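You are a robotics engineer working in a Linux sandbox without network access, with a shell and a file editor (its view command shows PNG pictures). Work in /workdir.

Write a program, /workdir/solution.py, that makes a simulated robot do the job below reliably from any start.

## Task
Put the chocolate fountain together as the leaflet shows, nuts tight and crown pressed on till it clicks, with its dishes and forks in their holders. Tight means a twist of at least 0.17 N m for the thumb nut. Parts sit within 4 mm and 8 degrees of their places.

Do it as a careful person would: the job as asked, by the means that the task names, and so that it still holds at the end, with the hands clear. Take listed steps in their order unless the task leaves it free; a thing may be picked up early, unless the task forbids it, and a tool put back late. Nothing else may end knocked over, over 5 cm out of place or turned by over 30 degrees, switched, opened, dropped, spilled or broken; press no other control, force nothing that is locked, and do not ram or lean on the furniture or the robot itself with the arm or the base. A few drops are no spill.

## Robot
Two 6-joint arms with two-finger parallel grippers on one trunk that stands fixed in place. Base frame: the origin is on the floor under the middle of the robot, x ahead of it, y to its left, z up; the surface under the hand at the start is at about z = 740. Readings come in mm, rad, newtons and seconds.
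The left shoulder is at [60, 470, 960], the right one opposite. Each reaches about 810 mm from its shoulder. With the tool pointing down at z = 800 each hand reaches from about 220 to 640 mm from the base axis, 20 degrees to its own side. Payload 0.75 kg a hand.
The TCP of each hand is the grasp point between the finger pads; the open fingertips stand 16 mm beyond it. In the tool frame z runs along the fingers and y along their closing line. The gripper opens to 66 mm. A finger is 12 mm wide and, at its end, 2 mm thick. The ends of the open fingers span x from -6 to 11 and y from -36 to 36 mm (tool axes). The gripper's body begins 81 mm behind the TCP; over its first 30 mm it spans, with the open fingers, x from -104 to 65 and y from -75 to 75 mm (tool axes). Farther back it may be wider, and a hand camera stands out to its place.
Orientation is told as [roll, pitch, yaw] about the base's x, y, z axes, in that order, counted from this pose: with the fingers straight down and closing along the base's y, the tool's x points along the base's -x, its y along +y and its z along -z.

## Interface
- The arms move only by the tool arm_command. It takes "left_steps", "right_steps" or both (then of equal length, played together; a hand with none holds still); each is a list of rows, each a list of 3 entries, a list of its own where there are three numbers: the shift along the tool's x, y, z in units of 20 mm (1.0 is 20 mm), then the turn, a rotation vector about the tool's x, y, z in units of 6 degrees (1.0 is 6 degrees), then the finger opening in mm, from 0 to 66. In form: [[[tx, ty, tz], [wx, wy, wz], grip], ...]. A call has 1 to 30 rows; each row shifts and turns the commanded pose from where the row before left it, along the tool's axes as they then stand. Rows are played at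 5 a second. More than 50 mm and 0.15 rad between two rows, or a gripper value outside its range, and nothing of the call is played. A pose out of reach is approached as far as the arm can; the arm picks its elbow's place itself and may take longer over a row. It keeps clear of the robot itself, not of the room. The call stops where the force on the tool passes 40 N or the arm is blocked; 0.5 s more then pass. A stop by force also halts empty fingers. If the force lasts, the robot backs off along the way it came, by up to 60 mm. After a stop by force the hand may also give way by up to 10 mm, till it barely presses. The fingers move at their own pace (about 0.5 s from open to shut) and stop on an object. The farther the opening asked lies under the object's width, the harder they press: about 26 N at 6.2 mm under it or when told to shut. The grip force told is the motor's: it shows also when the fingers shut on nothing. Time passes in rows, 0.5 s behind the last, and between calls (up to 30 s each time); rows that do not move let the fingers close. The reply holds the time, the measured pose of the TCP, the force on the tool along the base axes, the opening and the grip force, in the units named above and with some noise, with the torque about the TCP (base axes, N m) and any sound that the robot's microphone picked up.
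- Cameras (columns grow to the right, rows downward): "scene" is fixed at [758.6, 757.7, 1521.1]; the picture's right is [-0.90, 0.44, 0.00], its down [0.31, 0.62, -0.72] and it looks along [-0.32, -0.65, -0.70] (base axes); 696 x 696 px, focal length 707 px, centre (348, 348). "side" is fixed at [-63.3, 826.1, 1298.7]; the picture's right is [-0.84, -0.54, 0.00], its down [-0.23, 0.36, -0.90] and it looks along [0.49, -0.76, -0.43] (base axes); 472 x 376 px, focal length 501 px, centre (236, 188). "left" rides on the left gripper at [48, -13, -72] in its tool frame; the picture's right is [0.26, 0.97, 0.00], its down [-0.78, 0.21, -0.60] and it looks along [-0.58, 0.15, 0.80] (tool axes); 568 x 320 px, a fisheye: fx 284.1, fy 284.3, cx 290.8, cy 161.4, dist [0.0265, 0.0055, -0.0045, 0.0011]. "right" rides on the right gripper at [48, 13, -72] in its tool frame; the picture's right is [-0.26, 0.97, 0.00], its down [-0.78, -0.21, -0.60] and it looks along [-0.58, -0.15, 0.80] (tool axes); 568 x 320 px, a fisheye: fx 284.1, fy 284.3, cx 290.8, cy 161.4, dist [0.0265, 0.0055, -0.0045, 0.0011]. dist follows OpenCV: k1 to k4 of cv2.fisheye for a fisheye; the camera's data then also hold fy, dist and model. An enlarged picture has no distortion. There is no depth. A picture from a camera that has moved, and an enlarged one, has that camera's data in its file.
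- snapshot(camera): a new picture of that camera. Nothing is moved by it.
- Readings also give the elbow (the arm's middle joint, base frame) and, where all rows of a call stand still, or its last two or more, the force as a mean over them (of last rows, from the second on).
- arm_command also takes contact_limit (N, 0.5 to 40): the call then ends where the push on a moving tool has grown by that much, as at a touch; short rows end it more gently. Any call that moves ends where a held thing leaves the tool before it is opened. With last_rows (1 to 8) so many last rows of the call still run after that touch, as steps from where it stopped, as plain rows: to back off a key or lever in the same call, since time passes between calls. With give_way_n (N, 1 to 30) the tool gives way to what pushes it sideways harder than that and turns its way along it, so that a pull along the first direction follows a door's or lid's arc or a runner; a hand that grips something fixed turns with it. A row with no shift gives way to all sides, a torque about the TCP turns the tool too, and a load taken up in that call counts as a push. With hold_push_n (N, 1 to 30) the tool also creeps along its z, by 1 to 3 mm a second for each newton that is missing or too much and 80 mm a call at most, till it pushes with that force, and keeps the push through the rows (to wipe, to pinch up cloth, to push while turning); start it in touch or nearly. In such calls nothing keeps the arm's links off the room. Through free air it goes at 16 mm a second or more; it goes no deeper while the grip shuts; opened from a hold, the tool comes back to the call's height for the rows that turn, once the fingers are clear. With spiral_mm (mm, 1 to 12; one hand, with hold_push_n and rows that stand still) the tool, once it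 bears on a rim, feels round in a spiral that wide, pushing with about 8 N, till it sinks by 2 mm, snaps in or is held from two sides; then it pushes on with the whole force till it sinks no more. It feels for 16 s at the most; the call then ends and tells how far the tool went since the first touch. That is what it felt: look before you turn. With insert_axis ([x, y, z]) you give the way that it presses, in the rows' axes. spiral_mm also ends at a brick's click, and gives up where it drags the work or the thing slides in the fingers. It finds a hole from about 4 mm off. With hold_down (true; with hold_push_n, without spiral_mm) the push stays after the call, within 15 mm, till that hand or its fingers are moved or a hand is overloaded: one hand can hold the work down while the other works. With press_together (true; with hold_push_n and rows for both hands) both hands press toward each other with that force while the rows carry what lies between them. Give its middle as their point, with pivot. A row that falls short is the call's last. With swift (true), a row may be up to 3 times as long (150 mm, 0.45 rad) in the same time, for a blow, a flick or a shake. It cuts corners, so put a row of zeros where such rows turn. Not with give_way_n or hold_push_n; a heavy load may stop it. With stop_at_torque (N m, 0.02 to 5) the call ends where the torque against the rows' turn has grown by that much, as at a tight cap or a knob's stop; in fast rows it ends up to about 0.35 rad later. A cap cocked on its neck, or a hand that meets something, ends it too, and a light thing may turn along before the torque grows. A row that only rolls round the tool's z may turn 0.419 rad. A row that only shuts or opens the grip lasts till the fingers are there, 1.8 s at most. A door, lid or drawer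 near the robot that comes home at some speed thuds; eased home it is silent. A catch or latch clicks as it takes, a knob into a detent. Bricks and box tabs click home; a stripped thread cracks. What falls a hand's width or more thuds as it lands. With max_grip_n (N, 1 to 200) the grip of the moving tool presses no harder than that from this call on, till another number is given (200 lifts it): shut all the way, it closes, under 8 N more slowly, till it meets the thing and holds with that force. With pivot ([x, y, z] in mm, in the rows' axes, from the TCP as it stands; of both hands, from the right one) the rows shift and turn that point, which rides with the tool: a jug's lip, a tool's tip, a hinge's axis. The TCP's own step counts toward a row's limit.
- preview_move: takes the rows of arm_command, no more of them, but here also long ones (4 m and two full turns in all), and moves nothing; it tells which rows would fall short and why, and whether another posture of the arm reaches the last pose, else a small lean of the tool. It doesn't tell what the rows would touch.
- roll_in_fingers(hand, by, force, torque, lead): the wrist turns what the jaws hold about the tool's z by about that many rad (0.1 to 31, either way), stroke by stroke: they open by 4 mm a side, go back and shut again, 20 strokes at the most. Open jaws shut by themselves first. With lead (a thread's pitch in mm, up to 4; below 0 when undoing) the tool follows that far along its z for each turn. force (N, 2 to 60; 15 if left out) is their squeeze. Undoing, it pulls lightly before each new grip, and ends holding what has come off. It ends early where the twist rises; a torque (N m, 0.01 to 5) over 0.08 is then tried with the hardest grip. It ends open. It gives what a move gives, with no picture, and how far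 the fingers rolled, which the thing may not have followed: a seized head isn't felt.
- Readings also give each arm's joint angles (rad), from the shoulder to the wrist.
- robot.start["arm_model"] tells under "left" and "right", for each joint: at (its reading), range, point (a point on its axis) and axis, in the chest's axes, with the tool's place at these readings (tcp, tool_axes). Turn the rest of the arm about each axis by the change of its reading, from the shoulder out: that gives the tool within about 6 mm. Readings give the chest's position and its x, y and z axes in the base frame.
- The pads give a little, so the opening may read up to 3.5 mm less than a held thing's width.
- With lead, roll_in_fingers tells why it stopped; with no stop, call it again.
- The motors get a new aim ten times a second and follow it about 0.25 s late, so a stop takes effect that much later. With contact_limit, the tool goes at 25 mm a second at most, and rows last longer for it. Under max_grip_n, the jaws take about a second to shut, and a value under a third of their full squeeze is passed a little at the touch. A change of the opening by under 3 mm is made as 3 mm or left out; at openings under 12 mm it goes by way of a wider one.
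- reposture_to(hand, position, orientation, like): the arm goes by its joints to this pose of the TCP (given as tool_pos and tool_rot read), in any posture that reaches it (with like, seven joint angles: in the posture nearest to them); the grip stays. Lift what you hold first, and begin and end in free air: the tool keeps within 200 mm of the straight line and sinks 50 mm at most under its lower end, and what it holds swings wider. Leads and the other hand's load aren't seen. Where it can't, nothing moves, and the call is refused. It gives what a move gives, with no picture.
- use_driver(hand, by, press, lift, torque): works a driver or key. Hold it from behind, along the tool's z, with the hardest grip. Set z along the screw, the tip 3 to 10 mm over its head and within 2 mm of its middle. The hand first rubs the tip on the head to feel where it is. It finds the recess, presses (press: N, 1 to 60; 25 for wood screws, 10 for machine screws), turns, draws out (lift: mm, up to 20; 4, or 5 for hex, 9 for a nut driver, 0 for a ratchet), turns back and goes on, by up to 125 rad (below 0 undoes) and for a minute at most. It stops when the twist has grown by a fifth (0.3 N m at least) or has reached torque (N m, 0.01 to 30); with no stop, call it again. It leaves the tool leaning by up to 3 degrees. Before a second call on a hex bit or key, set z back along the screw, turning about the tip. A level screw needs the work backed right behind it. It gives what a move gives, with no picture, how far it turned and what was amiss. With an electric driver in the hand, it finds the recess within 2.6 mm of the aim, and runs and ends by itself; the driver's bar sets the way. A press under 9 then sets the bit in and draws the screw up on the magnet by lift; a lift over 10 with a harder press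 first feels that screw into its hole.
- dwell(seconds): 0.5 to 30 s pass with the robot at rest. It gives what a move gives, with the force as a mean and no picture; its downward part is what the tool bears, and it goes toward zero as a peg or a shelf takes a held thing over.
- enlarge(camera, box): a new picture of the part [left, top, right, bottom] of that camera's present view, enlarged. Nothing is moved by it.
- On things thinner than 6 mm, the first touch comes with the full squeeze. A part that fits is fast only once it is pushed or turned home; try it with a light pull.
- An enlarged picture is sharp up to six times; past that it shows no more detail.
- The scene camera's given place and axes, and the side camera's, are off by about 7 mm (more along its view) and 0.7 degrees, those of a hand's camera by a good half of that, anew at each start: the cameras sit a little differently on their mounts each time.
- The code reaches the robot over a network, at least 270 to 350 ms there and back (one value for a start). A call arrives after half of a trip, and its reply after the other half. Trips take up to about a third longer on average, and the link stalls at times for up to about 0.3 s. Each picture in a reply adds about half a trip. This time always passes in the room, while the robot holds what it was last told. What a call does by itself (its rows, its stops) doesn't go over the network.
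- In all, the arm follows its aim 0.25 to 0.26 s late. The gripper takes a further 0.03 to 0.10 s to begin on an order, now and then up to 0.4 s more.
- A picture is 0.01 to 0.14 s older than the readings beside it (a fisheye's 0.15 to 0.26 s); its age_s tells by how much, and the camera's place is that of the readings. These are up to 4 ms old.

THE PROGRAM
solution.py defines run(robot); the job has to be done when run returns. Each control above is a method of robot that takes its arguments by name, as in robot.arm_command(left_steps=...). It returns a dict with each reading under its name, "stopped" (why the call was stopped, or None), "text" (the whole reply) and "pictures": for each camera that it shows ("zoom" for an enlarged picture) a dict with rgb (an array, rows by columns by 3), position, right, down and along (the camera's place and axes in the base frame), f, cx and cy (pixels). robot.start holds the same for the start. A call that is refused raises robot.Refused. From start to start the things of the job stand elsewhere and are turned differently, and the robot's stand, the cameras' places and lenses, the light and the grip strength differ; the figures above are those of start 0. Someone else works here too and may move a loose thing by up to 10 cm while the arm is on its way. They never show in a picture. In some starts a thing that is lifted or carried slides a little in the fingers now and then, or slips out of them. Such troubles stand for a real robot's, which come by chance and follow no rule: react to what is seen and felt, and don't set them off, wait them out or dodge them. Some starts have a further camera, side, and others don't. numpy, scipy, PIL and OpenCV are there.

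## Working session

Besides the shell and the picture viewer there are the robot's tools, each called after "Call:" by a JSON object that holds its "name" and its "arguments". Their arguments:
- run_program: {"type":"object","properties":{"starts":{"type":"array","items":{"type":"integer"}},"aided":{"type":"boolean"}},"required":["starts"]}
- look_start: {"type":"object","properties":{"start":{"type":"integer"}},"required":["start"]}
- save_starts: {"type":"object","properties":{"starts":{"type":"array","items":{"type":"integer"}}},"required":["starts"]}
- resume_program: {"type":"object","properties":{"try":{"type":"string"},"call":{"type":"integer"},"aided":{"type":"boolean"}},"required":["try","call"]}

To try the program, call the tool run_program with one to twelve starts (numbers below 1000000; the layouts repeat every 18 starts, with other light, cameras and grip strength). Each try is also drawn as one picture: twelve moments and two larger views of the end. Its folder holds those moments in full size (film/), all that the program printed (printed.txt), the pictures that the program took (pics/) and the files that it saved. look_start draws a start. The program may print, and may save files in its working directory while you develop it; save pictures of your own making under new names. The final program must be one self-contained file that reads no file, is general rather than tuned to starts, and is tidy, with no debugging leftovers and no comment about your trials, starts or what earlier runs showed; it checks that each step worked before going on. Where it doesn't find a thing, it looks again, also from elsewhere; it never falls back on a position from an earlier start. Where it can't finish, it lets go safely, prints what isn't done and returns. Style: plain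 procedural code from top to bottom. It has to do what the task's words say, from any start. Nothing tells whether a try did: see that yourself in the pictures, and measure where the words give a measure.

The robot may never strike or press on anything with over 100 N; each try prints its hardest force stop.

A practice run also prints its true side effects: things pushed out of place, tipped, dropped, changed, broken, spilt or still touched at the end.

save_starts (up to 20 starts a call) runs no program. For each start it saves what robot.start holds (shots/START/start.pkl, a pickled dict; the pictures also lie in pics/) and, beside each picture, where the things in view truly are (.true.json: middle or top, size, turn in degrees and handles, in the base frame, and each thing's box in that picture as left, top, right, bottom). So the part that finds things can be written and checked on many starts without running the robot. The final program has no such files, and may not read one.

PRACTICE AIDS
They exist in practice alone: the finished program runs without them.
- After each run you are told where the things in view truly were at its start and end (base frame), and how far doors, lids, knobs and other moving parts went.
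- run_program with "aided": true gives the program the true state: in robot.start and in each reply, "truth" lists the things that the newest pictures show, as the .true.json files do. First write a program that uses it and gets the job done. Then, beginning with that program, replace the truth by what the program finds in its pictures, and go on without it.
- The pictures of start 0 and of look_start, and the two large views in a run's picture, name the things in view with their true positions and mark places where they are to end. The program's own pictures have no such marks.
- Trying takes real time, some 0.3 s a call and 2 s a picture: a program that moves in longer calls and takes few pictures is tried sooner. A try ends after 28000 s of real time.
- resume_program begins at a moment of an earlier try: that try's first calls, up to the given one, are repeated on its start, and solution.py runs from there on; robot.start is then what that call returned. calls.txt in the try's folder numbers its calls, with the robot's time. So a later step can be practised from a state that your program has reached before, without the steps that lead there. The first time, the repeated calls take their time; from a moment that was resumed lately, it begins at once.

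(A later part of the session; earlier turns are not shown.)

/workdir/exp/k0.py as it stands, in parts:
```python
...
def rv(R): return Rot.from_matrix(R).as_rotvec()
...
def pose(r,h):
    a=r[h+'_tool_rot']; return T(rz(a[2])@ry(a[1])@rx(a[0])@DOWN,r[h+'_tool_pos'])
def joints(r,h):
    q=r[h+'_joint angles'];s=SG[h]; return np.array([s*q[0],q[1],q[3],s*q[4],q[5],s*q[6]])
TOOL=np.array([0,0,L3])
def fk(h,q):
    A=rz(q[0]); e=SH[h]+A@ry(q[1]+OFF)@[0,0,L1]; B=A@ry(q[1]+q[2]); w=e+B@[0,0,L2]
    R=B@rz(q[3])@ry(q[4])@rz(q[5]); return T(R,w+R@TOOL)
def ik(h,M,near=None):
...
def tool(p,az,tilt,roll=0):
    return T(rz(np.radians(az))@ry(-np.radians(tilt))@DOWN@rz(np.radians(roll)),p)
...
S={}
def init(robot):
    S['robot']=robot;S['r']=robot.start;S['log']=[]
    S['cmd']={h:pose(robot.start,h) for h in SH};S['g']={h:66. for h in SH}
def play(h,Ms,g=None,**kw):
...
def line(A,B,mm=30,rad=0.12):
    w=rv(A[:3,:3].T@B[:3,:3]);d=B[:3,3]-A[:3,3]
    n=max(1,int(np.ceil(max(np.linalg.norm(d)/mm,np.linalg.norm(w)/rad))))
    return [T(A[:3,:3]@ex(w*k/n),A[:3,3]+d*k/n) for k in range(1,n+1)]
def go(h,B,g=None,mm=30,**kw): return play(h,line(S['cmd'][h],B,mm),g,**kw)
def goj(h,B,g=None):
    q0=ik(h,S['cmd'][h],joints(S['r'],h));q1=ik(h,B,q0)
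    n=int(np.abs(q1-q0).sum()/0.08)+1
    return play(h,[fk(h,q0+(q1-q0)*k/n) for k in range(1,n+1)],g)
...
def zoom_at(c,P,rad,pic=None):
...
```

```bash
cd /workdir; ls runs/004*; cat runs/004*/printed.txt
```

```text
calls.txt
film
film.png
log.pkl
pics
printed.txt
solution.py
[[ 0.     0.    -0.     0.667]
 [ 0.     0.    -0.001 -0.09 ]
 [ 0.    -0.001 -0.     0.064]
 [ 0.     0.     0.     0.   ]]
zero t 1.0 dp [0. 0. 0.] dw [0. 0. 0.] dq [0. 0. 0. 0. 0. 0.] F [0.6, -0.8, 0.9]
zero t 2.1 dp [-0.1  0.  -0.1] dw [0. 0. 0.] dq [-0.1 -0.3  0.7 -0.  -0.4 -0.1] F [-0.1, -0.3, -0.2]
goj t 8.2 dp [0.9 2.2 7.7] dw [-0.22 -0.47  0.18] dq [  4.8 -12.5  -6.8   0.6  10.4   1. ] F [0.7, -0.3, 2.7]
time_s: 8.2
left_tool_pos: [480.9, 202.2, 1007.7]
left_tool_rot: [0.002, -0.707, -0.609]
left_ft_force: [0.7, -0.3, 2.7]
left_wrist_torque: [0.13, 0.1, -0.01]
left_width: 66.0
left_grip_force: 0.0
left_joint angles: [0.553, 0.084, 0.0, 1.806, 0.065, 0.546, -0.098]
left_elbow: [132.1, 426.0, 1254.0]
right_tool_pos: [341.2, -93.6, 995.0]
right_tool_rot: [-0.012, 0.005, 0.0]
right_ft_force: [1.1, 0.2, 1.0]
right_wrist_torque: [-0.02, 0.06, 0.01]
right_width: 66.0
right_grip_force: 0.0
right_joint angles: [0.93, 0.405, 0.0, 1.225, -0.002, 1.525, 0.93]
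right_elbow: [163.1, -331.0, 1212.0]
left joints allow a turn about the tool's z of: [2.967, -3.142]
chest position: [0.1, -0.1, 959.9]
chest axes: [[1.0, 0.0, 0.0], [0.0, 1.0, 0.0], [0.0, 0.0, 1.0]]
zero t 9.2 dp [0.6 1.9 7.3] dw [-0.22 -0.47  0.18] dq [  3.7 -12.3  -5.6   1.9   9.   -0.8] F [0.2, 0.4, 1.8]
zero t 10.3 dp [0.1 1.8 7. ] dw [-0.15 -0.37  0.18] dq [  2.7 -12.5  -5.2   3.5  10.7  -2.9] F [-0.3, 0.1, 1.8]
zero t 11.4 dp [0.  1.8 6.7] dw [-0.15 -0.37  0.18] dq [  2.6 -12.5  -4.2   3.5   9.7  -3.1] F [0.1, -0.8, 1.7]
0 2 t 12.4 dp [-1.7  1.6  4.8] dw [-0.02 -0.18  0.18] dq [ -0.4 -13.3   1.7   7.4   8.3  -8.5] F [-2.5, 1.2, 0.2]
0 2 t 13.5 dp [-2.9  0.9  2.4] dw [ 0.    0.01 -0.01] dq [ -2.  -11.6   6.8   2.9   4.8  -4.1] F [-4.2, 2.5, -1.9]
0 2 t 14.6 dp [-2.8  0.4  2.5] dw [ 0.    0.01 -0.01] dq [ -3.  -10.6   5.2   4.2   5.4  -6. ] F [-5.1, 1.8, -1.4]
0 2 t 15.7 dp [-3.3  0.5  2.4] dw [-0.06 -0.09 -0.01] dq [ -3.3 -12.7   9.2   4.    1.4  -6. ] F [-5.4, 2.0, -1.1]
0 2 t 16.7 dp [-2.9  0.2  2.2] dw [-0.06 -0.09 -0.01] dq [ -3.4 -10.9   7.7   4.1   1.2  -6.1] F [-4.9, 2.3, -1.4]
0 -2 t 17.8 dp [-0.7  0.1  2.3] dw [-0.06 -0.09 -0.01] dq [-0.6 -5.1 -0.5  0.9  3.7 -1.4] F [-2.7, 0.7, 0.7]
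0 -2 t 18.9 dp [1.2 0.1 2.2] dw [-0.06 -0.09  0.11] dq [ 1.3 -0.  -6.9  1.2  5.  -1.7] F [1.1, -0.2, 0.9]
0 -2 t 20.0 dp [ 2.  -0.4  0.8] dw [-0.03  0.1   0.03] dq [  2.3   5.5 -10.6  -3.5   6.5   3.1] F [2.3, -0.7, 1.4]
0 -2 t 21.0 dp [ 2.   0.5 -2.1] dw [0.23 0.48 0.03] dq [ 4.2  9.8 -9.7 -4.8  9.3  5.9] F [3.1, -2.7, 0.3]
0 -2 t 22.1 dp [ 2.2  0.3 -4.7] dw [0.39 0.71 0.03] dq [ 3.9 15.2 -9.8 -4.2  9.   5.4] F [3.4, -1.9, 1.3]
0 -2 t 23.2 dp [ 2.1  0.3 -7.5] dw [0.63 0.9  0.11] dq [ 2.6 19.7 -7.9  1.3  7.4 -0.1] F [3.9, -1.8, 0.2]
0 -2 t 24.2 dp [ 2.   0.1 -9.6] dw [0.86 1.23 0.11] dq [ 2.  24.5 -9.9  2.9 11.4 -2. ] F [5.5, -3.6, 0.7]
0 -2 t 25.3 dp [  1.3   0.1 -11.1] dw [0.85 1.37 0.03] dq [ 2.  25.2 -6.1 -1.3  9.2  1.8] F [4.8, -4.0, 0.7]
0 -2 t 26.4 dp [  1.1  -0.2 -10.4] dw [0.85 1.37 0.03] dq [ 1.1 24.4 -7.4 -0.2 11.3  0. ] F [5.2, -3.3, -0.3]
0 -2 t 27.4 dp [  1.9  -0.3 -10.7] dw [0.85 1.37 0.03] dq [ 2.1 27.  -9.6 -1.6 10.9  2. ] F [5.5, -3.1, 0.5]
0 2 t 28.5 dp [ -0.6  -0.2 -10.6] dw [0.85 1.37 0.03] dq [-1.4 20.2 -1.3  2.6  9.1 -4.3] F [3.6, -2.7, -0.9]
0 2 t 29.6 dp [ -2.4   0.  -10.3] dw [ 0.79  1.28 -0.08] dq [-2.9 14.2  6.3  1.7  5.5 -3. ] F [-0.3, -0.4, -1.5]
0 2 t 30.7 dp [-3.   0.2 -8.5] dw [ 0.76  1.09 -0.01] dq [-4.3  9.1  7.8  7.4  5.9 -9.1] F [-2.3, 1.2, -1.4]
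0 2 t 31.7 dp [-2.  -0.1 -4.2] dw [0.47 0.52 0.01] dq [-4.1  3.6  4.7  8.8  3.5 -9.6] F [-2.6, 2.5, -1.7]
0 2 t 32.8 dp [-2.3  0.3 -2.1] dw [ 0.24  0.19 -0.05] dq [-3.1 -2.5  8.4  5.4 -1.  -5.2] F [-4.1, 2.1, -1.8]
1 2 t 33.9 dp [-1.1 -0.7 -1.7] dw [ 0.17  0.24 -0.01] dq [-3.2  1.8  1.3  4.6  1.8 -6.2] F [-1.5, 1.1, 0.1]
1 2 t 34.9 dp [-0.2 -0.9 -1.5] dw [ 0.17  0.24 -0.01] dq [-2.4  4.3 -2.6  3.8  3.3 -5. ] F [1.0, -0.8, 0.1]
1 2 t 36.0 dp [ 0.5 -2.2 -1.8] dw [ 0.17  0.24 -0.01] dq [-4.5  8.5 -7.1  6.4  3.3 -8.8] F [1.9, -2.3, 1.2]
1 2 t 37.1 dp [ 1.4 -2.3 -2. ] dw [ 0.17  0.24 -0.12] dq [ -2.8  11.3 -10.    2.    3.7  -2.2] F [2.8, -2.3, 1.0]
1 2 t 38.1 dp [ 0.6 -1.5 -5.1] dw [ 0.4   0.57 -0.01] dq [-3.  13.7 -5.2  5.5  3.3 -6.6] F [3.4, -2.6, 1.9]
1 -2 t 39.2 dp [ 0.3  0.6 -5.5] dw [0.33 0.62 0.03] dq [ 1.9 10.   0.9 -2.4  1.4  2.6] F [2.3, -1.1, -0.7]
1 -2 t 40.2 dp [-0.3  1.5 -5.3] dw [0.39 0.71 0.03] dq [ 3.1  7.4  2.7 -3.4  4.3  4.3] F [0.5, 0.3, -1.6]
1 -2 t 41.3 dp [-1.   2.3 -5.1] dw [0.33 0.62 0.03] dq [ 4.   3.4  8.1 -5.4  0.9  6.8] F [-1.5, 1.7, -0.8]
1 -2 t 42.4 dp [-1.5  1.7 -3.8] dw [0.26 0.53 0.09] dq [ 1.6  0.9  7.7 -1.3  1.6  0.5] F [-2.7, 3.2, -2.0]
1 -2 t 43.5 dp [-1.2  2.  -2.1] dw [0.23 0.33 0.11] dq [ 2.1 -1.8  6.5  0.6  2.4 -0.2] F [-3.0, 2.5, -2.0]
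1 -2 t 44.5 dp [-1.4  2.1 -0.1] dw [ 0.04  0.05 -0.01] dq [ 2.8 -6.6  8.5 -3.7 -0.6  5.5] F [-4.0, 1.3, -0.7]
1 -2 t 45.6 dp [-2.2  2.5  0.1] dw [0.07 0.1  0.11] dq [ 1.8 -9.3 10.9  0.2  0.5 -0.2] F [-4.0, 2.9, -1.4]
1 -2 t 46.7 dp [-1.6  3.1  1.6] dw [-0.06 -0.09  0.11] dq [  4.1 -11.7  10.6  -3.   -0.6   4.2] F [-3.8, 3.6, -2.2]
1 -2 t 47.8 dp [-1.8  3.   2.5] dw [-0.13 -0.18  0.11] dq [  3.5 -13.7  11.   -2.4  -1.1   3.3] F [-4.5, 2.9, -0.8]
1 -2 t 48.9 dp [-2.2  2.9  2. ] dw [-0.06 -0.09 -0.01] dq [  3.3 -13.4  11.4  -4.4   0.2   6.4] F [-4.4, 2.8, -1.4]
1 2 t 49.9 dp [-2.   0.6  1.9] dw [ 0.01 -0.14  0.07] dq [-2.6 -8.9  5.9  6.9  0.9 -7.9] F [-3.5, 1.3, -1.2]
1 2 t 51.0 dp [-1.1 -0.6  2.1] dw [ 0.01 -0.14 -0.05] dq [-3.2 -4.7 -0.3  5.4  3.  -5.6] F [-1.2, 0.0, -0.2]
1 2 t 52.0 dp [-0.1 -0.8  1.8] dw [-0.06 -0.09 -0.01] dq [-1.9 -1.5 -3.5  2.3  3.1 -3.5] F [0.2, -0.4, 0.6]
1 2 t 53.1 dp [ 0.6 -1.9  1.6] dw [ 0.01 -0.14 -0.05] dq [-3.7  2.3 -7.9  6.1  3.4 -6.7] F [2.1, -1.8, 1.8]
1 2 t 54.2 dp [ 0.9 -1.  -0.1] dw [ 0.14  0.05 -0.05] dq [-1.4  4.8 -6.9  3.6  4.1 -2.6] F [1.8, -1.5, 0.6]
2 2 t 55.2 dp [ 0.6 -0.6 -2.5] dw [ 0.18  0.1  -0.05] dq [-0.9  6.3 -0.8  2.4 -2.4 -0.9] F [0.4, -0.2, -0.2]
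2 2 t 56.3 dp [-0.4 -0.1 -5.5] dw [ 0.4   0.57 -0.12] dq [-0.3  9.1  2.  -1.1  1.1  2.7] F [-0.5, -0.7, -1.5]
2 2 t 57.4 dp [-0.8  0.1 -7.7] dw [ 0.47  0.66 -0.12] dq [-0.5 10.7  6.7 -1.2 -3.3  2.9] F [0.1, -0.4, -1.4]
2 2 t 58.4 dp [ -1.4   0.5 -10. ] dw [ 0.7   0.99 -0.12] dq [-0.6 13.3  8.4 -0.2 -0.5  2.1] F [-1.9, 1.5, -2.5]
2 2 t 59.5 dp [ -1.8   0.7 -11.6] dw [0.79 1.13 0.05] dq [-1.8 14.5 11.1  4.8 -1.7 -5.2] F [-0.4, 0.0, -2.3]
2 -2 t 60.6 dp [-1.2  0.5 -8.6] dw [ 0.76  1.08 -0.12] dq [-0.4 13.   2.9  0.4  7.2  1.5] F [-0.9, 0.7, -1.6]
2 -2 t 61.6 dp [-0.7  0.1 -5.7] dw [ 0.56  0.8  -0.07] dq [-0.8  9.9 -0.5  1.7  7.7 -0.8] F [1.2, -1.0, 0.2]
2 -2 t 62.7 dp [ 0.1  0.3 -3. ] dw [ 0.4   0.57 -0.12] dq [ 1.3  7.1 -4.2 -2.2  9.4  4.6] F [1.3, -0.8, 0.7]
2 -2 t 63.8 dp [ 1.   0.  -0.7] dw [ 0.23  0.33 -0.12] dq [ 2.   5.8 -8.4 -3.4  9.9  6. ] F [2.3, -1.2, 1.3]
2 -2 t 64.8 dp [ 0.6  0.4 -0.1] dw [ 0.23  0.33 -0.01] dq [ 1.7  3.4 -7.4 -0.4 11.1  1.6] F [2.6, -1.2, 1.7]
2 -2 t 65.9 dp [0.8 0.4 1.6] dw [0.14 0.12 0.03] dq [ 1.5  0.7 -8.   1.4 10.4 -0.2] F [2.8, -0.9, 2.3]
2 -2 t 67.0 dp [0.9 0.5 2.8] dw [ 0.    0.01 -0.01] dq [ 2.5 -1.5 -8.  -2.1  9.8  3.5] F [1.7, -2.3, 1.3]
2 -2 t 68.1 dp [0.3 0.8 3.1] dw [ 0.    0.01 -0.01] dq [ 2.3 -4.  -5.8 -1.9 10.1  3.2] F [3.2, -0.7, 1.7]
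2 -2 t 69.2 dp [0.5 0.9 4.2] dw [ 0.01 -0.14  0.07] dq [ 1.8 -5.7 -6.6  2.7 10.3 -1.3] F [2.2, -1.2, 1.8]
2 -2 t 70.2 dp [0.6 0.8 5.9] dw [-0.06 -0.23  0.07] dq [ 1.7 -7.9 -8.8  2.9 12.8 -1.7] F [1.5, -1.1, 2.2]
2 2 t 71.3 dp [0.6 1.  3.4] dw [-0.06 -0.23  0.07] dq [ 2.2 -5.3 -3.4  1.3  4.7  0.4] F [0.6, 0.4, 0.7]
2 2 t 72.4 dp [0.2 1.1 1. ] dw [ 0.01 -0.14  0.07] dq [ 1.8 -3.1  1.3  1.3 -0.2  0.3] F [-0.5, 0.0, -0.6]
2 2 t 73.4 dp [-0.5  1.5 -1.5] dw [ 0.1   0.15 -0.01] dq [ 2.7 -1.   5.2 -3.5 -0.9  5.4] F [-1.0, 0.4, -1.2]
2 2 t 74.5 dp [-1.4  1.8 -4.4] dw [ 0.33  0.48 -0.01] dq [ 1.9  1.7  8.8 -1.8 -0.3  3.5] F [-2.7, 2.3, -2.3]
2 2 t 75.6 dp [-1.4  1.8 -5.6] dw [0.4  0.57 0.11] dq [ 1.2  3.6  9.6  1.7 -1.2 -1.5] F [-2.4, 1.8, -1.7]
dwell t 81.4 dp [-0.6  1.1 -3.7] dw [ 0.3   0.43 -0.01] dq [ 1.5  3.8  4.  -1.1  1.4  2.5] F [-0.7, 0.8, -1.0]
dwell t 102.3 dp [ 0.   0.4 -1.7] dw [ 0.27  0.31 -0.09] dq [ 0.9  3.6 -1.9 -0.7  5.5  3. ] F [0.5, 0.7, -1.2]
```

```bash
cd /workdir; cat > exp/e2.py <<'EOF'
def run(robot):
    init(robot);h='left'
    A=tool([480,120,950],-35,45)
    goj(h,A)
    q0=ik(h,A,joints(S['r'],h))
    def rec(tag,q):
        S['log'][-1]['tag']=tag;S['log'][-1]['q']=q
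    x=0
    sc=np.array([0.4,1,0.6,0.6,0.6,0.6])
    for d in [2]*25+[-2]*50+[2]*35:
        x+=d; q=q0+x*sc/1000
        play(h,[fk(h,q)]);rec('ramp',q)
    D=np.array([3.5,20,10,6,6,6])/1000
    rng=np.random.default_rng(0)
    for hold in (1,2):
      for i in range(12):
        q=q0+rng.normal(size=6)*0.004
        n=24//hold
        amp=np.linspace(1.6 if hold==1 else 1.3,0.6,n)
        Ms=[]
        for k in range(n): Ms+=[fk(h,q+D*amp[k]*(-1)**k)]*hold
        play(h,Ms+[fk(h,q)]);rec('dith%d'%hold,q)
    for i in range(6):
        play(h,[fk(h,q+D*0.6)]);rec('creep',q+D*0.6)
    for i in range(6):
        play(h,[fk(h,q-D*0.6)]);rec('creep',q-D*0.6)
    for p,az,t in (([400,400,900],0,0),([300,100,1100],-40,20),([600,300,1150],-20,70),([650,0,1000],-38,80),([450,500,880],20,30),([400,200,1000],-60,30)):
        goj(h,tool(p,az,t));rec('far',None)
    pickle.dump(S['log'],open('log.pkl','wb'))
EOF
cat exp/k0.py exp/e2.py > solution.py
```

```text
(no output)
```

Call:
{"name": "run_program", "arguments": {"starts": [0,5]}}

```text
start 0: the program crashed; ended at 126 s after 112 calls; force stops 0; side effects: none; picture: runs/005_start0/film.png
truly, at the start (base frame, mm): fountain bowl middle [549.0, 384.0, 770.0], turned 89.0 degrees; fountain tower middle [319.0, 385.0, 837.0], turned -104.0 degrees; fountain auger middle [660.0, -30.0, 845.0], turned -90.0 degrees; large fountain tier middle [581.0, -239.0, 769.0], turned -93.0 degrees; medium fountain tier middle [602.0, -394.0, 769.0], turned -155.0 degrees; small fountain tier middle [425.0, -227.0, 769.0], turned 113.0 degrees; sprinkle dish middle [350.0, -40.0, 770.0], turned -90.0 degrees; sprinkle dish middle [306.0, -235.0, 770.0], turned 94.0 degrees; dipping fork middle [658.0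, 208.0, 831.0], turned -90.0 degrees; dipping fork middle [660.0, 150.0, 831.0], turned -90.0 degrees; dipping fork middle [658.0, 88.0, 831.0], turned -90.0 degrees; dipping fork middle [659.0, 28.0, 831.0], turned -90.0 degrees; thumb nut middle [292.0, 195.0, 753.0], turned 79.0 degrees; thumb nut middle [308.0, 245.0, 759.0], turned -57.0 degrees; fountain crown middle [369.0, 241.0, 775.0], turned -37.0 degrees; fountain base middle [515.0, 30.0, 798.0], turned -90.0 degrees
truly, at the end (base frame, mm): fountain bowl middle [549.0, 384.0, 770.0], turned 89.0 degrees; fountain tower middle [319.0, 385.0, 837.0], turned -104.0 degrees; fountain auger middle [660.0, -30.0, 845.0], turned -90.0 degrees; large fountain tier middle [581.0, -239.0, 769.0], turned -93.0 degrees; medium fountain tier middle [602.0, -394.0, 769.0], turned -155.0 degrees; small fountain tier middle [425.0, -227.0, 769.0], turned 113.0 degrees; sprinkle dish middle [350.0, -40.0, 770.0], turned -90.0 degrees; sprinkle dish middle [306.0, -235.0, 770.0], turned 94.0 degrees; dipping fork middle [658.0, 208.0, 831.0], turned -90.0 degrees; dipping fork middle [660.0, 150.0, 831.0], turned -90.0 degrees; dipping fork middle [658.0, 88.0, 831.0], turned -90.0 degrees; dipping fork middle [659.0, 28.0, 831.0], turned -90.0 degrees; thumb nut middle [292.0, 195.0, 753.0], turned 79.0 degrees; thumb nut middle [308.0, 245.0, 759.0], turned -57.0 degrees; fountain crown middle [369.0, 241.0, 775.0], turned -37.0 degrees; fountain base middle [515.0, 30.0, 798.0], turned -90.0 degrees
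Traceback (most recent call last):
  File "solution.py", line 98, in run
    play(h,Ms+[fk(h,q)]);rec('dith%d'%hold,q)
    ~~~~^^^^^^^^^^^^^^^^
  File "solution.py", line 47, in play
    r=S['robot'].arm_command(**{h+'_steps':rows},**kw);S['cmd'][h]=A;S['r']=r
Refused: row 2 steps farther than a row can; nothing moved

start 5: the program crashed; ended at 128 s after 113 calls; force stops 0; side effects: none; picture: runs/005_start5/film.png
truly, at the start (base frame, mm): fountain bowl middle [566.0, 303.0, 770.0], turned -89.0 degrees; fountain tower middle [328.0, 311.0, 837.0], turned 8.0 degrees; fountain auger middle [610.0, -80.0, 845.0], turned -90.0 degrees; large fountain tier middle [504.0, -302.0, 769.0], turned 5.0 degrees; medium fountain tier middle [321.0, -450.0, 769.0], turned 166.0 degrees; small fountain tier middle [327.0, -291.0, 769.0], turned 105.0 degrees; sprinkle dish middle [254.0, 81.0, 770.0], turned 88.0 degrees; sprinkle dish middle [300.0, -180.0, 770.0], turned -90.0 degrees; dipping fork middle [608.0, 158.0, 831.0], turned -90.0 degrees; dipping fork middle [610.0, 100.0, 831.0], turned -90.0 degrees; dipping fork middle [608.0, 38.0, 831.0], turned -90.0 degrees; dipping fork middle [609.0, -22.0, 831.0], turned -90.0 degrees; thumb nut middle [331.0, 86.0, 759.0], turned 21.0 degrees; thumb nut middle [292.0, 199.0, 759.0], turned 128.0 degrees; fountain crown middle [266.0, 10.0, 775.0], turned 19.0 degrees; fountain base middle [465.0, -20.0, 798.0], turned -90.0 degrees
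truly, at the end (base frame, mm): fountain bowl middle [566.0, 303.0, 770.0], turned -89.0 degrees; fountain tower middle [328.0, 311.0, 837.0], turned 8.0 degrees; fountain auger middle [610.0, -80.0, 845.0], turned -90.0 degrees; large fountain tier middle [504.0, -302.0, 769.0], turned 5.0 degrees; medium fountain tier middle [321.0, -450.0, 769.0], turned 166.0 degrees; small fountain tier middle [327.0, -291.0, 769.0], turned 105.0 degrees; sprinkle dish middle [254.0, 81.0, 770.0], turned 88.0 degrees; sprinkle dish middle [300.0, -180.0, 770.0], turned -90.0 degrees; dipping fork middle [608.0, 158.0, 831.0], turned -90.0 degrees; dipping fork middle [610.0, 100.0, 831.0], turned -90.0 degrees; dipping fork middle [608.0, 38.0, 831.0], turned -90.0 degrees; dipping fork middle [609.0, -22.0, 831.0], turned -90.0 degrees; thumb nut middle [331.0, 86.0, 759.0], turned 21.0 degrees; thumb nut middle [292.0, 199.0, 759.0], turned 128.0 degrees; fountain crown middle [266.0, 10.0, 775.0], turned 19.0 degrees; fountain base middle [465.0, -20.0, 798.0], turned -90.0 degrees
Traceback (most recent call last):
  File "solution.py", line 98, in run
    play(h,Ms+[fk(h,q)]);rec('dith%d'%hold,q)
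    ~~~~^^^^^^^^^^^^^^^^
  File "solution.py", line 47, in play
    r=S['robot'].arm_command(**{h+'_steps':rows},**kw);S['cmd'][h]=A;S['r']=r
Refused: row 2 steps farther than a row can; nothing moved
```

```bash
cd /workdir; python3 - <<'EOF'
s=open('exp/e2.py').read()
s=s.replace("def run(robot):","def run(robot):\n    try: run2(robot)\n    finally: pickle.dump(S['log'],open('log.pkl','wb'))\ndef run2(robot):")
s=s.replace("play(h,Ms+[fk(h,q)]);","play(h,Ms+[fk(h,q)],swift=True);").replace("1.6 if hold==1 else 1.3","1.4 if hold==1 else 1.2")
open('exp/e2.py','w').write(s)
EOF
cat exp/k0.py exp/e2.py > solution.py
```

```text
(no output)
```

Call:
{"name": "run_program", "arguments": {"starts": [0]}}

```text
start 0: the program ran to its end; ended at 336 s after 157 calls; force stops 0; side effects: none; picture: runs/006_start0/film.png
truly, at the start (base frame, mm): fountain bowl middle [549.0, 384.0, 770.0], turned 89.0 degrees; fountain tower middle [319.0, 385.0, 837.0], turned -104.0 degrees; fountain auger middle [660.0, -30.0, 845.0], turned -90.0 degrees; large fountain tier middle [581.0, -239.0, 769.0], turned -93.0 degrees; medium fountain tier middle [602.0, -394.0, 769.0], turned -155.0 degrees; small fountain tier middle [425.0, -227.0, 769.0], turned 113.0 degrees; sprinkle dish middle [350.0, -40.0, 770.0], turned -90.0 degrees; sprinkle dish middle [306.0, -235.0, 770.0], turned 94.0 degrees; dipping fork middle [658.0, 208.0, 831.0], turned -90.0 degrees; dipping fork middle [660.0, 150.0, 831.0], turned -90.0 degrees; dipping fork middle [658.0, 88.0, 831.0], turned -90.0 degrees; dipping fork middle [659.0, 28.0, 831.0], turned -90.0 degrees; thumb nut middle [292.0, 195.0, 753.0], turned 79.0 degrees; thumb nut middle [308.0, 245.0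, 759.0], turned -57.0 degrees; fountain crown middle [369.0, 241.0, 775.0], turned -37.0 degrees; fountain base middle [515.0, 30.0, 798.0], turned -90.0 degrees
truly, at the end (base frame, mm): fountain bowl middle [549.0, 384.0, 770.0], turned 89.0 degrees; fountain tower middle [319.0, 385.0, 837.0], turned -104.0 degrees; fountain auger middle [660.0, -30.0, 845.0], turned -90.0 degrees; large fountain tier middle [581.0, -239.0, 769.0], turned -93.0 degrees; medium fountain tier middle [602.0, -394.0, 769.0], turned -155.0 degrees; small fountain tier middle [425.0, -227.0, 769.0], turned 113.0 degrees; sprinkle dish middle [350.0, -40.0, 770.0], turned -90.0 degrees; sprinkle dish middle [306.0, -235.0, 770.0], turned 94.0 degrees; dipping fork middle [658.0, 208.0, 831.0], turned -90.0 degrees; dipping fork middle [660.0, 150.0, 831.0], turned -90.0 degrees; dipping fork middle [658.0, 88.0, 831.0], turned -90.0 degrees; dipping fork middle [659.0, 28.0, 831.0], turned -90.0 degrees; thumb nut middle [292.0, 195.0, 753.0], turned 79.0 degrees; thumb nut middle [308.0, 245.0, 759.0], turned -57.0 degrees; fountain crown middle [369.0, 241.0, 775.0], turned -37.0 degrees; fountain base middle [515.0, 30.0, 798.0], turned -90.0 degrees
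```

```bash
cd /workdir; cat > plot.py <<'EOF'
import numpy as np, cv2
COL=[(255,0,0),(0,160,0),(0,0,255),(200,0,200),(0,170,170),(200,140,0),(0,0,0),(120,120,120)]
def panel(series,w=500,h=330,title='',lines=True):
    im=np.full((h,w,3),255,np.uint8)
    X=np.concatenate([np.asarray(s[0],float) for s in series]);Y=np.concatenate([np.asarray(s[1],float) for s in series])
    x0,x1,y0,y1=np.nanmin(X),np.nanmax(X)+1e-9,np.nanmin(Y),np.nanmax(Y)+1e-9
    f=lambda x,y:(int(45+(x-x0)/(x1-x0)*(w-55)),int(h-20-(y-y0)/(y1-y0)*(h-40)))
    for t in np.linspace(0,1,5):
        y=y0+t*(y1-y0);x=x0+t*(x1-x0)
        cv2.line(im,f(x0,y),f(x1,y),(225,225,225));cv2.putText(im,'%.3g'%y,(0,f(x0,y)[1]),0,0.38,(0,0,0))
        cv2.line(im,f(x,y0),f(x,y1),(225,225,225));cv2.putText(im,'%.4g'%x,(f(x,y0)[0]-15,h-4),0,0.38,(0,0,0))
    for k,s in enumerate(series):
        P=[f(x,y) for x,y in zip(s[0],s[1]) if np.isfinite(x+y)]
        for i,p in enumerate(P):
            cv2.circle(im,p,2,COL[k%8],-1)
            if i and lines: cv2.line(im,P[i-1],p,COL[k%8])
    cv2.putText(im,title,(50,13),0,0.45,(0,0,0))
    return im
def grid(ims,cols,out):
    ims=list(ims)
    while len(ims)%cols: ims.append(np.zeros_like(ims[0]))
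    cv2.imwrite(out,np.vstack([np.hstack(ims[i:i+cols]) for i in range(0,len(ims),cols)])[...,::-1])
EOF
cat > an1.py <<'EOF'
exec(open('exp/k0.py').read())
import glob,sys
from plot import *
L=pickle.load(open(sorted(glob.glob('runs/*/log.pkl'))[-1],'rb'))
h='left'
for l in L:
    l['qm']=ik(h,pose(l['r'],h),joints(l['r'],h)); l['qr']=joints(l['r'],h)
R=[l for l in L if l.get('tag')=='ramp']
Q=np.array([l['q'] for l in R]);M=np.array([l['qm'] for l in R]);QR=np.array([l['qr'] for l in R])
grid([panel([((Q[:,j]-Q[0,j])*1e3,(M[:,j]-Q[0,j])*1e3),((Q[:,j]-Q[0,j])*1e3,(QR[:,j]-Q[0,j])*1e3)],title='j%d'%j) for j in range(6)],3,'pics/p.png')
for l in L:
    if l.get('tag','ramp')[:4] in('dith','cree'): print(l['tag'],np.round((l['qm']-l['q'])*1e3,1),np.round(pose(l['r'],h)[:3,3]-l['cmd'][:3,3],1))
    if l.get('tag')=='far': print(np.round((l['qm']-l['qr'])*1e3,1), np.round(pose(l['r'],h)[:3,3]-fk(h,l['qr'])[:3,3],1),np.round((l['qm']-ik(h,l['cmd'],l['qm']))*1e3,1))
EOF
python3 an1.py
```

```text
dith1 [-1.6 14.7  0.2  9.2  3.8 -5.4] [-0.6  0.4 -8.4]
dith1 [ -2.9  10.8  -3.4  14.9   1.5 -13.4] [ 0.2 -1.  -4.5]
dith1 [ -0.   14.6  -3.1 -11.    5.8  12.5] [-0.4 -0.2 -7.7]
dith1 [ 0.6 11.  -8.4  0.3  5.4  5.7] [ 1.5 -0.5 -3.4]
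dith1 [-2.1 14.2 -0.9 -4.9  5.  11.2] [-1.3 -0.5 -8.1]
dith1 [-2.  14.5 -0.3  9.   1.  -3.6] [-0.5 -0.3 -7.8]
dith1 [ -3.   13.   -0.1  32.5   0.5 -31.5] [ 0.2  0.1 -6.7]
dith1 [ 2.9  8.7 -3.9 -9.9  1.8 14.5] [ 1.2  0.4 -3.6]
dith1 [ 3.8 10.6 -2.1 -7.5  3.2 14.5] [ 1.1  1.5 -5.5]
dith1 [  0.5  13.3  -0.6  13.3   0.6 -11.4] [ 0.7  0.8 -6.9]
dith1 [-1.7 16.4  2.1  5.1  0.8 -6. ] [-1.1  0.2 -9.8]
dith1 [-0.5  7.1 -0.6  7.8  3.  -8. ] [-0.   0.4 -3.9]
dith2 [  1.9  12.1 -10.3   4.4   6.5  -1.9] [ 2.5  0.  -3.3]
dith2 [-0.9 15.6 -3.2 12.5  0.9 -7.2] [ 0.7 -0.2 -7.2]
dith2 [ 3.2 14.3 -5.2  0.8  2.   2.4] [ 2.   0.8 -6. ]
dith2 [-1.4 10.4 -2.2 -8.4  2.8 14. ] [-0.7 -0.9 -5.3]
dith2 [-2.7 10.2 -4.   4.9  3.1 -4.5] [-0.2 -1.2 -4.3]
dith2 [ 3.6 15.3 -5.1  0.4  2.3  2.1] [ 2.1  1.  -6.6]
dith2 [ 0.3 14.5 -4.7  0.7  6.2 -1.6] [ 0.6  0.2 -6.8]
dith2 [ 2.5 13.2 -3.4 -9.4  5.4 15.3] [ 0.6  0.8 -6.6]
dith2 [ 1.9 12.  -2.6 -0.6  4.5  9.6] [ 0.7  1.  -6.1]
dith2 [ 0.4 16.5 -1.9  8.9  3.7 -3.9] [ 0.5  0.8 -8.7]
dith2 [ 0.4 14.1 -3.4  4.4  2.2 -6.1] [ 0.8  0.2 -6.5]
dith2 [ 0.4 13.4 -3.5 -8.1  6.6 10.6] [-0.1  0.2 -6.9]
creep [-0.2  1.2 -9.3 -1.7  1.8 -0. ] [ 1.7 -1.7  2.8]
creep [ 0.6  1.6 -7.1 -3.4  1.1  2.1] [ 1.5 -1.1  1.8]
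creep [ 0.6  1.7 -6.1 -2.6  0.   1.2] [ 1.4 -1.   1.5]
creep [ 0.9  1.4 -5.9 -5.3  2.   4. ] [ 1.2 -0.7  1.3]
creep [ 0.9  1.5 -4.9 -4.5  0.9  3.2] [ 1.1 -0.6  1. ]
creep [ 1.1  2.2 -5.5  6.1  1.9 -3.1] [ 1.7 -0.1  0.9]
creep [ 2.1 26.9  6.3 14.8  4.6 -4.9] [ -0.5   3.5 -17.6]
creep [ 2.  25.8  5.7 10.8  4.8 -1.7] [ -0.6   3.2 -16.9]
creep [ 1.5 24.7  5.4 11.8  4.3 -3.7] [ -0.6   2.9 -16.1]
creep [ 2.  24.7  3.6  6.3  5.7  2.1] [ -0.4   2.7 -15.6]
creep [ 2.  25.1  2.5  7.7  4.4  0.7] [  0.    2.4 -15.2]
creep [ 1.9 24.7  2.3  7.8  3.  -0.8] [  0.1   2.1 -14.7]
[-0.2 -2.1  2.1  0.1 -2.   0.3] [-0.2 -0.   0.2] [-3.2 26.8 -8.8 -4.9 -7.6  1.4]
[-0.5 -3.   2.2  0.6 -2.2 -1.4] [-0.3  0.2  0.7] [-0.9 29.8  9.8  5.9 -4.4 -4.9]
[-1.2 -2.3  2.6 -0.8 -0.9  0.7] [-0.8 -0.4  0.3] [ -2.   18.1 -11.4  -4.   14.8   2.4]
[ 1.1 -2.1  1.8 10.2  2.1 -9.8] [0.1 0.7 0.3] [  3.1   3.  -10.2  -4.8  23.7   7.9]
[-1.  -2.2  1.9  4.6 -1.7 -6.3] [-0.1 -0.3  0.5] [ -6.   29.  -11.5 -20.8  -8.8  11.1]
[-0.8 -2.1  1.8  1.9 -0.3 -2. ] [-0.5  0.3  0.2] [-0.6 31.   2.1 11.8 -3.7 -5.7]
```

View /workdir/pics/p.png

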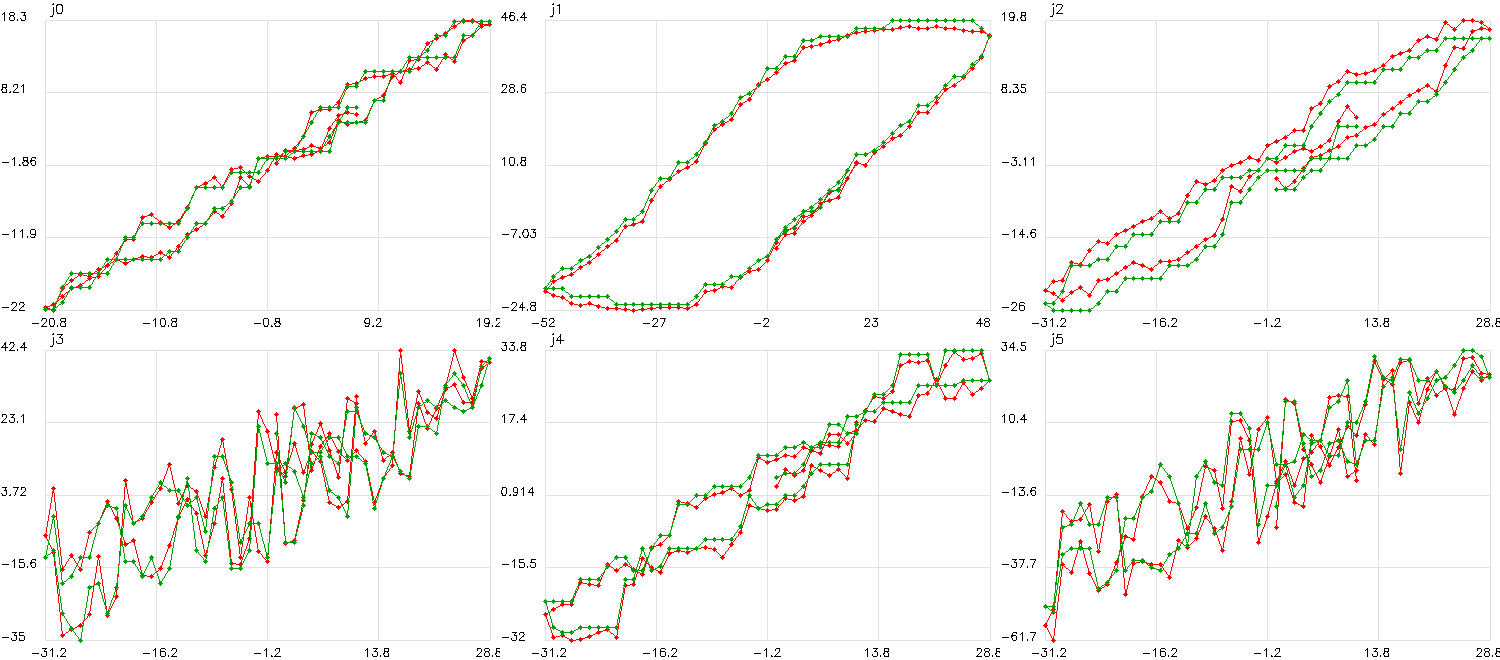

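```bash
cd /workdir; cat > an1.py <<'EOF'
exec(open('exp/k0.py').read())
import glob,sys
from scipy.optimize import least_squares
L=pickle.load(open(sorted(glob.glob('runs/*/log.pkl'))[-1],'rb'))+pickle.load(open(sorted(glob.glob('runs/*/log.pkl'))[0],'rb'))
h='left'
R=[l for l in L if l.get('tag')=='ramp']
print(R[0]['q'])
for l in R[30:62]:
    print(np.round((l['q']-R[0]['q'])*1e3,1),np.round((joints(l['r'],h)-joints(R[0]['r'],h))*1e3),np.round(pose(l['r'],h)[:3,3]-l['cmd'][:3,3],1),np.round(1e3*rv(pose(l['r'],h)[:3,:3]@l['cmd'][:3,:3].T)),l['r']['left_ft_force'])
def f(x):
    global L1,L2,L3,OFF,TOOL
    L1,L2,L3,OFF=x[:4];TOOL=np.array([x[4],x[5],L3])
    return np.concatenate([(fk(h,joints(l['r'],h))[:3,3]-pose(l['r'],h)[:3,3])*(5 if l.get('tag')=='far' else 1) for l in L])
s=least_squares(f,[L1,L2,L3,OFF,0,0]);print(s.x,np.std(s.fun))
EOF
python3 an1.py
```

```text
[-0.723  0.284  1.777  0.264  0.313 -0.329]
[14.4 36.  21.6 21.6 21.6 21.6] [17. 54. 22.  7. 21. 42.] [ 1.1  0.5 -3.3] [10.  2. -3.] [0.3, 0.2, -0.1]
[13.6 34.  20.4 20.4 20.4 20.4] [15. 54. 22.  9. 28. 36.] [ 0.3  2.  -5.5] [17.  9.  1.] [-1.5, 0.9, -1.4]
[12.8 32.  19.2 19.2 19.2 19.2] [14. 54. 21.  7. 28. 31.] [-0.1  2.  -6.8] [18. 11.  3.] [-2.4, 0.8, -1.4]
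[12. 30. 18. 18. 18. 18.] [14. 54. 21. -1. 28. 38.] [-0.4  2.  -8.4] [19. 16.  3.] [-0.9, 0.9, -1.9]
[11.2 28.  16.8 16.8 16.8 16.8] [12. 54. 19. 16. 28. 19.] [-0.3  2.2 -9.2] [23. 13.  6.] [0.6, -0.9, -0.9]
[10.4 26.  15.6 15.6 15.6 15.6] [12. 54. 19. -6. 21. 42.] [ -0.9   1.4 -10.3] [21. 16. -5.] [0.0, -0.5, -1.1]
[ 9.6 24.  14.4 14.4 14.4 14.4] [ 12.  52.  19. -12.  19.  43.] [ -0.8   1.4 -11.3] [20. 19. -2.] [0.0, -1.9, -1.5]
[ 8.8 22.  13.2 13.2 13.2 13.2] [ 12.  52.  17. -20.  19.  50.] [ -1.1   1.8 -12.7] [23. 22. -3.] [-0.8, 0.9, -3.2]
[ 8. 20. 12. 12. 12. 12.] [12. 52. 17. -8. 15. 35.] [ -0.4   2.4 -13.4] [24. 21.  0.] [0.3, -0.1, -2.2]
[ 7.2 18.  10.8 10.8 10.8 10.8] [10. 52. 17. -6. 10. 28.] [ -0.    2.3 -14.2] [20. 21.  4.] [1.4, -1.6, -0.2]
[ 6.4 16.   9.6  9.6  9.6  9.6] [10. 50. 17. -6. 10. 28.] [ -0.2   2.8 -15.5] [23. 22.  2.] [1.1, 0.4, -2.6]
[ 5.6 14.   8.4  8.4  8.4  8.4] [ 7. 50. 15. -1. 12. 17.] [ -0.8   2.6 -16.3] [25. 24.  4.] [0.9, 0.1, -1.7]
[ 4.8 12.   7.2  7.2  7.2  7.2] [ 7. 50. 14. -1. 12. 17.] [ -0.7   3.  -17.3] [28. 25.  4.] [0.1, -0.1, -2.3]
[ 4. 10.  6.  6.  6.  6.] [ 7. 50. 12. -5.  7. 22.] [  0.    2.5 -17.1] [29. 21.  0.] [1.1, 0.2, -2.3]
[3.2 8.  4.8 4.8 4.8 4.8] [ 5. 49. 10. -5.  7. 21.] [ -0.3   2.8 -18.4] [31. 25.  0.] [0.7, -0.7, -3.2]
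[2.4 6.  3.6 3.6 3.6 3.6] [ 3. 49.  7.  2.  8.  7.] [  0.    2.3 -18.5] [31. 24.  5.] [3.1, -1.7, -2.5]
[1.6 4.  2.4 2.4 2.4 2.4] [ 1. 45.  7.  7.  7.  3.] [ -0.4   2.  -18.2] [32. 22.  2.] [2.6, -1.2, -2.6]
[0.8 2.  1.2 1.2 1.2 1.2] [  0.  45.   7. -13.   7.  14.] [ -1.4   1.3 -19.4] [29. 30.  3.] [0.8, -2.1, -2.6]
[0. 0. 0. 0. 0. 0.] [ 0. 42.  5. -8.  5.  7.] [ -1.    2.  -19.5] [31. 29.  4.] [2.4, -1.1, -1.9]
[-0.8 -2.  -1.2 -1.2 -1.2 -1.2] [ 0. 42.  5. -8.  5.  7.] [ -1.1   2.  -19.8] [33. 27.  4.] [0.8, 0.1, -3.3]
[-1.6 -4.  -2.4 -2.4 -2.4 -2.4] [-2. 38.  3.  2.  5. -6.] [ -0.9   2.1 -20. ] [35. 28.  6.] [2.0, -1.5, -1.8]
[-2.4 -6.  -3.6 -3.6 -3.6 -3.6] [ -2.  36.   3. -31.   0.  26.] [ -1.7   0.7 -19.4] [29. 28. -4.] [1.3, -2.2, -1.6]
[-3.2 -8.  -4.8 -4.8 -4.8 -4.8] [ -2.  35.   2. -36.  -2.  31.] [ -1.3   1.5 -20.2] [30. 30. -4.] [1.3, -0.5, -2.6]
[ -4. -10.  -6.  -6.  -6.  -6.] [ -2.  31.   2. -36.  -2.  31.] [ -1.3   2.2 -19.8] [33. 29. -5.] [1.0, -1.0, -2.0]
[ -4.8 -12.   -7.2  -7.2  -7.2  -7.2] [ -4.  29.   2. -17.  -2.   7.] [ -0.9   2.5 -20.2] [34. 28.  2.] [1.4, -0.1, -3.4]
[ -5.6 -14.   -8.4  -8.4  -8.4  -8.4] [ -4.  28.   0. -20.  -2.   8.] [ -0.6   3.  -20.7] [36. 29. -0.] [0.5, 0.0, -2.1]
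[ -6.4 -16.   -9.6  -9.6  -9.6  -9.6] [ -4.  24.   0. -34.  -4.  15.] [ -1.    2.7 -20.3] [32. 32.  2.] [0.6, -1.3, -2.3]
[ -7.2 -18.  -10.8 -10.8 -10.8 -10.8] [ -4.  21.  -2. -31.  -4.  10.] [ -0.6   3.5 -19.4] [32. 29.  5.] [1.4, -0.5, -1.6]
[ -8. -20. -12. -12. -12. -12.] [ -7.  19.  -2. -12.  -6. -13.] [ -1.    2.9 -19.5] [33. 29.  5.] [3.1, -0.6, -2.0]
[ -8.8 -22.  -13.2 -13.2 -13.2 -13.2] [ -9.  19.  -5. -22.  -6.   1.] [ -1.3   2.2 -19.7] [37. 28. -1.] [0.9, -1.5, -2.2]
[ -9.6 -24.  -14.4 -14.4 -14.4 -14.4] [ -9.  15.  -5. -36. -13.  10.] [ -1.1   1.1 -19.1] [30. 27. -1.] [1.5, -1.4, -2.6]
[-10.4 -26.  -15.6 -15.6 -15.6 -15.6] [ -9.  15.  -5. -40. -13.  14.] [ -1.2   1.8 -20.2] [32. 28. -2.] [0.3, -1.5, -2.9]
[305.9   300.139 199.446   0.196   0.042  -0.045] 0.39320029036975457
```

```bash
cd /workdir; cat > exp/e3.py <<'EOF'
PICS=[]
def keep(tag,r):
    for k,p in r['pictures'].items():
        PICS.append(dict(p,tag=tag,kind=k,r={a:b for a,b in S['r'].items() if a!='pictures'}))
def run(robot):
    try: run2(robot)
    finally: pickle.dump(PICS,open('pics.pkl','wb'))
def run2(robot):
    init(robot)
    tr=robot.start['truth']
    B=np.array([t['centre'] for t in tr if t['name']=='fountain base'][0])
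    goj('left',tool([280,600,1100],30,0));goj('right',tool([280,-520,1100],-10,0))
    for c in ('scene','side'):
        keep(c+' full',robot.snapshot(camera=c))
        keep(c+' base',zoom_at(c,B,215))
        keep(c+' baseL',zoom_at(c,B+[0,130,-20],100))
        keep(c+' baseR',zoom_at(c,B+[0,-130,-20],100))
        keep(c+' baseC',zoom_at(c,B+[0,0,10],100))
        for t in tr:
            if t['name']=='fountain base' or (t['name']=='dipping fork' and abs(t['centre'][1]-B[1]-120)>10): continue
            try: keep(c+' '+t['name']+' %s'%t['centre'],zoom_at(c,t['centre'],max(t['size'])/2+22))
            except Exception as e: print(e)
    if abs(robot.start['left_tool_pos'][0]-390.2)>1: return
    for h,views in (('left',[([430,170,960],-35,0),([400,150,1000],-35,20),([380,250,930],-60,35),([480,300,1000],-60,10),([350,60,1000],-10,15),([430,170,960],-35,0)]),('right',[([400,-130,960],40,0),([380,-100,1000],40,20),([350,-150,930],50,35)])):
        for p,az,t in views:
            goj(h,tool(p,az,t));S['r']=robot.dwell(seconds=1)
            keep(h+' full',robot.snapshot(camera=h))
            keep(h+' wide',robot.enlarge(camera=h,box=[124,0,444,320]))
        keep(h+' all',robot.enlarge(camera=h,box=[0,0,568,320]))
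        keep(h+' corner',robot.enlarge(camera=h,box=[0,0,100,100]))
        for g in (66,40,20,0):
            go(h,S['cmd'][h],g);S['r']=robot.dwell(seconds=1)
            keep(h+' fing%d'%g,robot.snapshot(camera=h))
            keep(h+' fingz%d'%g,robot.enlarge(camera=h,box=[150,40,430,320]))
        go(h,S['cmd'][h],66)
        goj(h,tool([280,600,1100],30,0) if h=='left' else tool([280,-520,1100],-10,0))
    for az,t,ro in ((-30,0,0),(-30,0,90),(-30,60,0),(-30,80,90),(-30,80,-90)):
        goj('left',tool([450,250,1060],az,t,ro));S['r']=robot.dwell(seconds=1)
        M=pose(S['r'],'left')
        for c in ('scene','side'): keep(c+' grip',zoom_at(c,M[:3,3]-70*M[:3,2],140))
EOF
cat exp/k0.py exp/e3.py > solution.py
```

```text
(no output)
```

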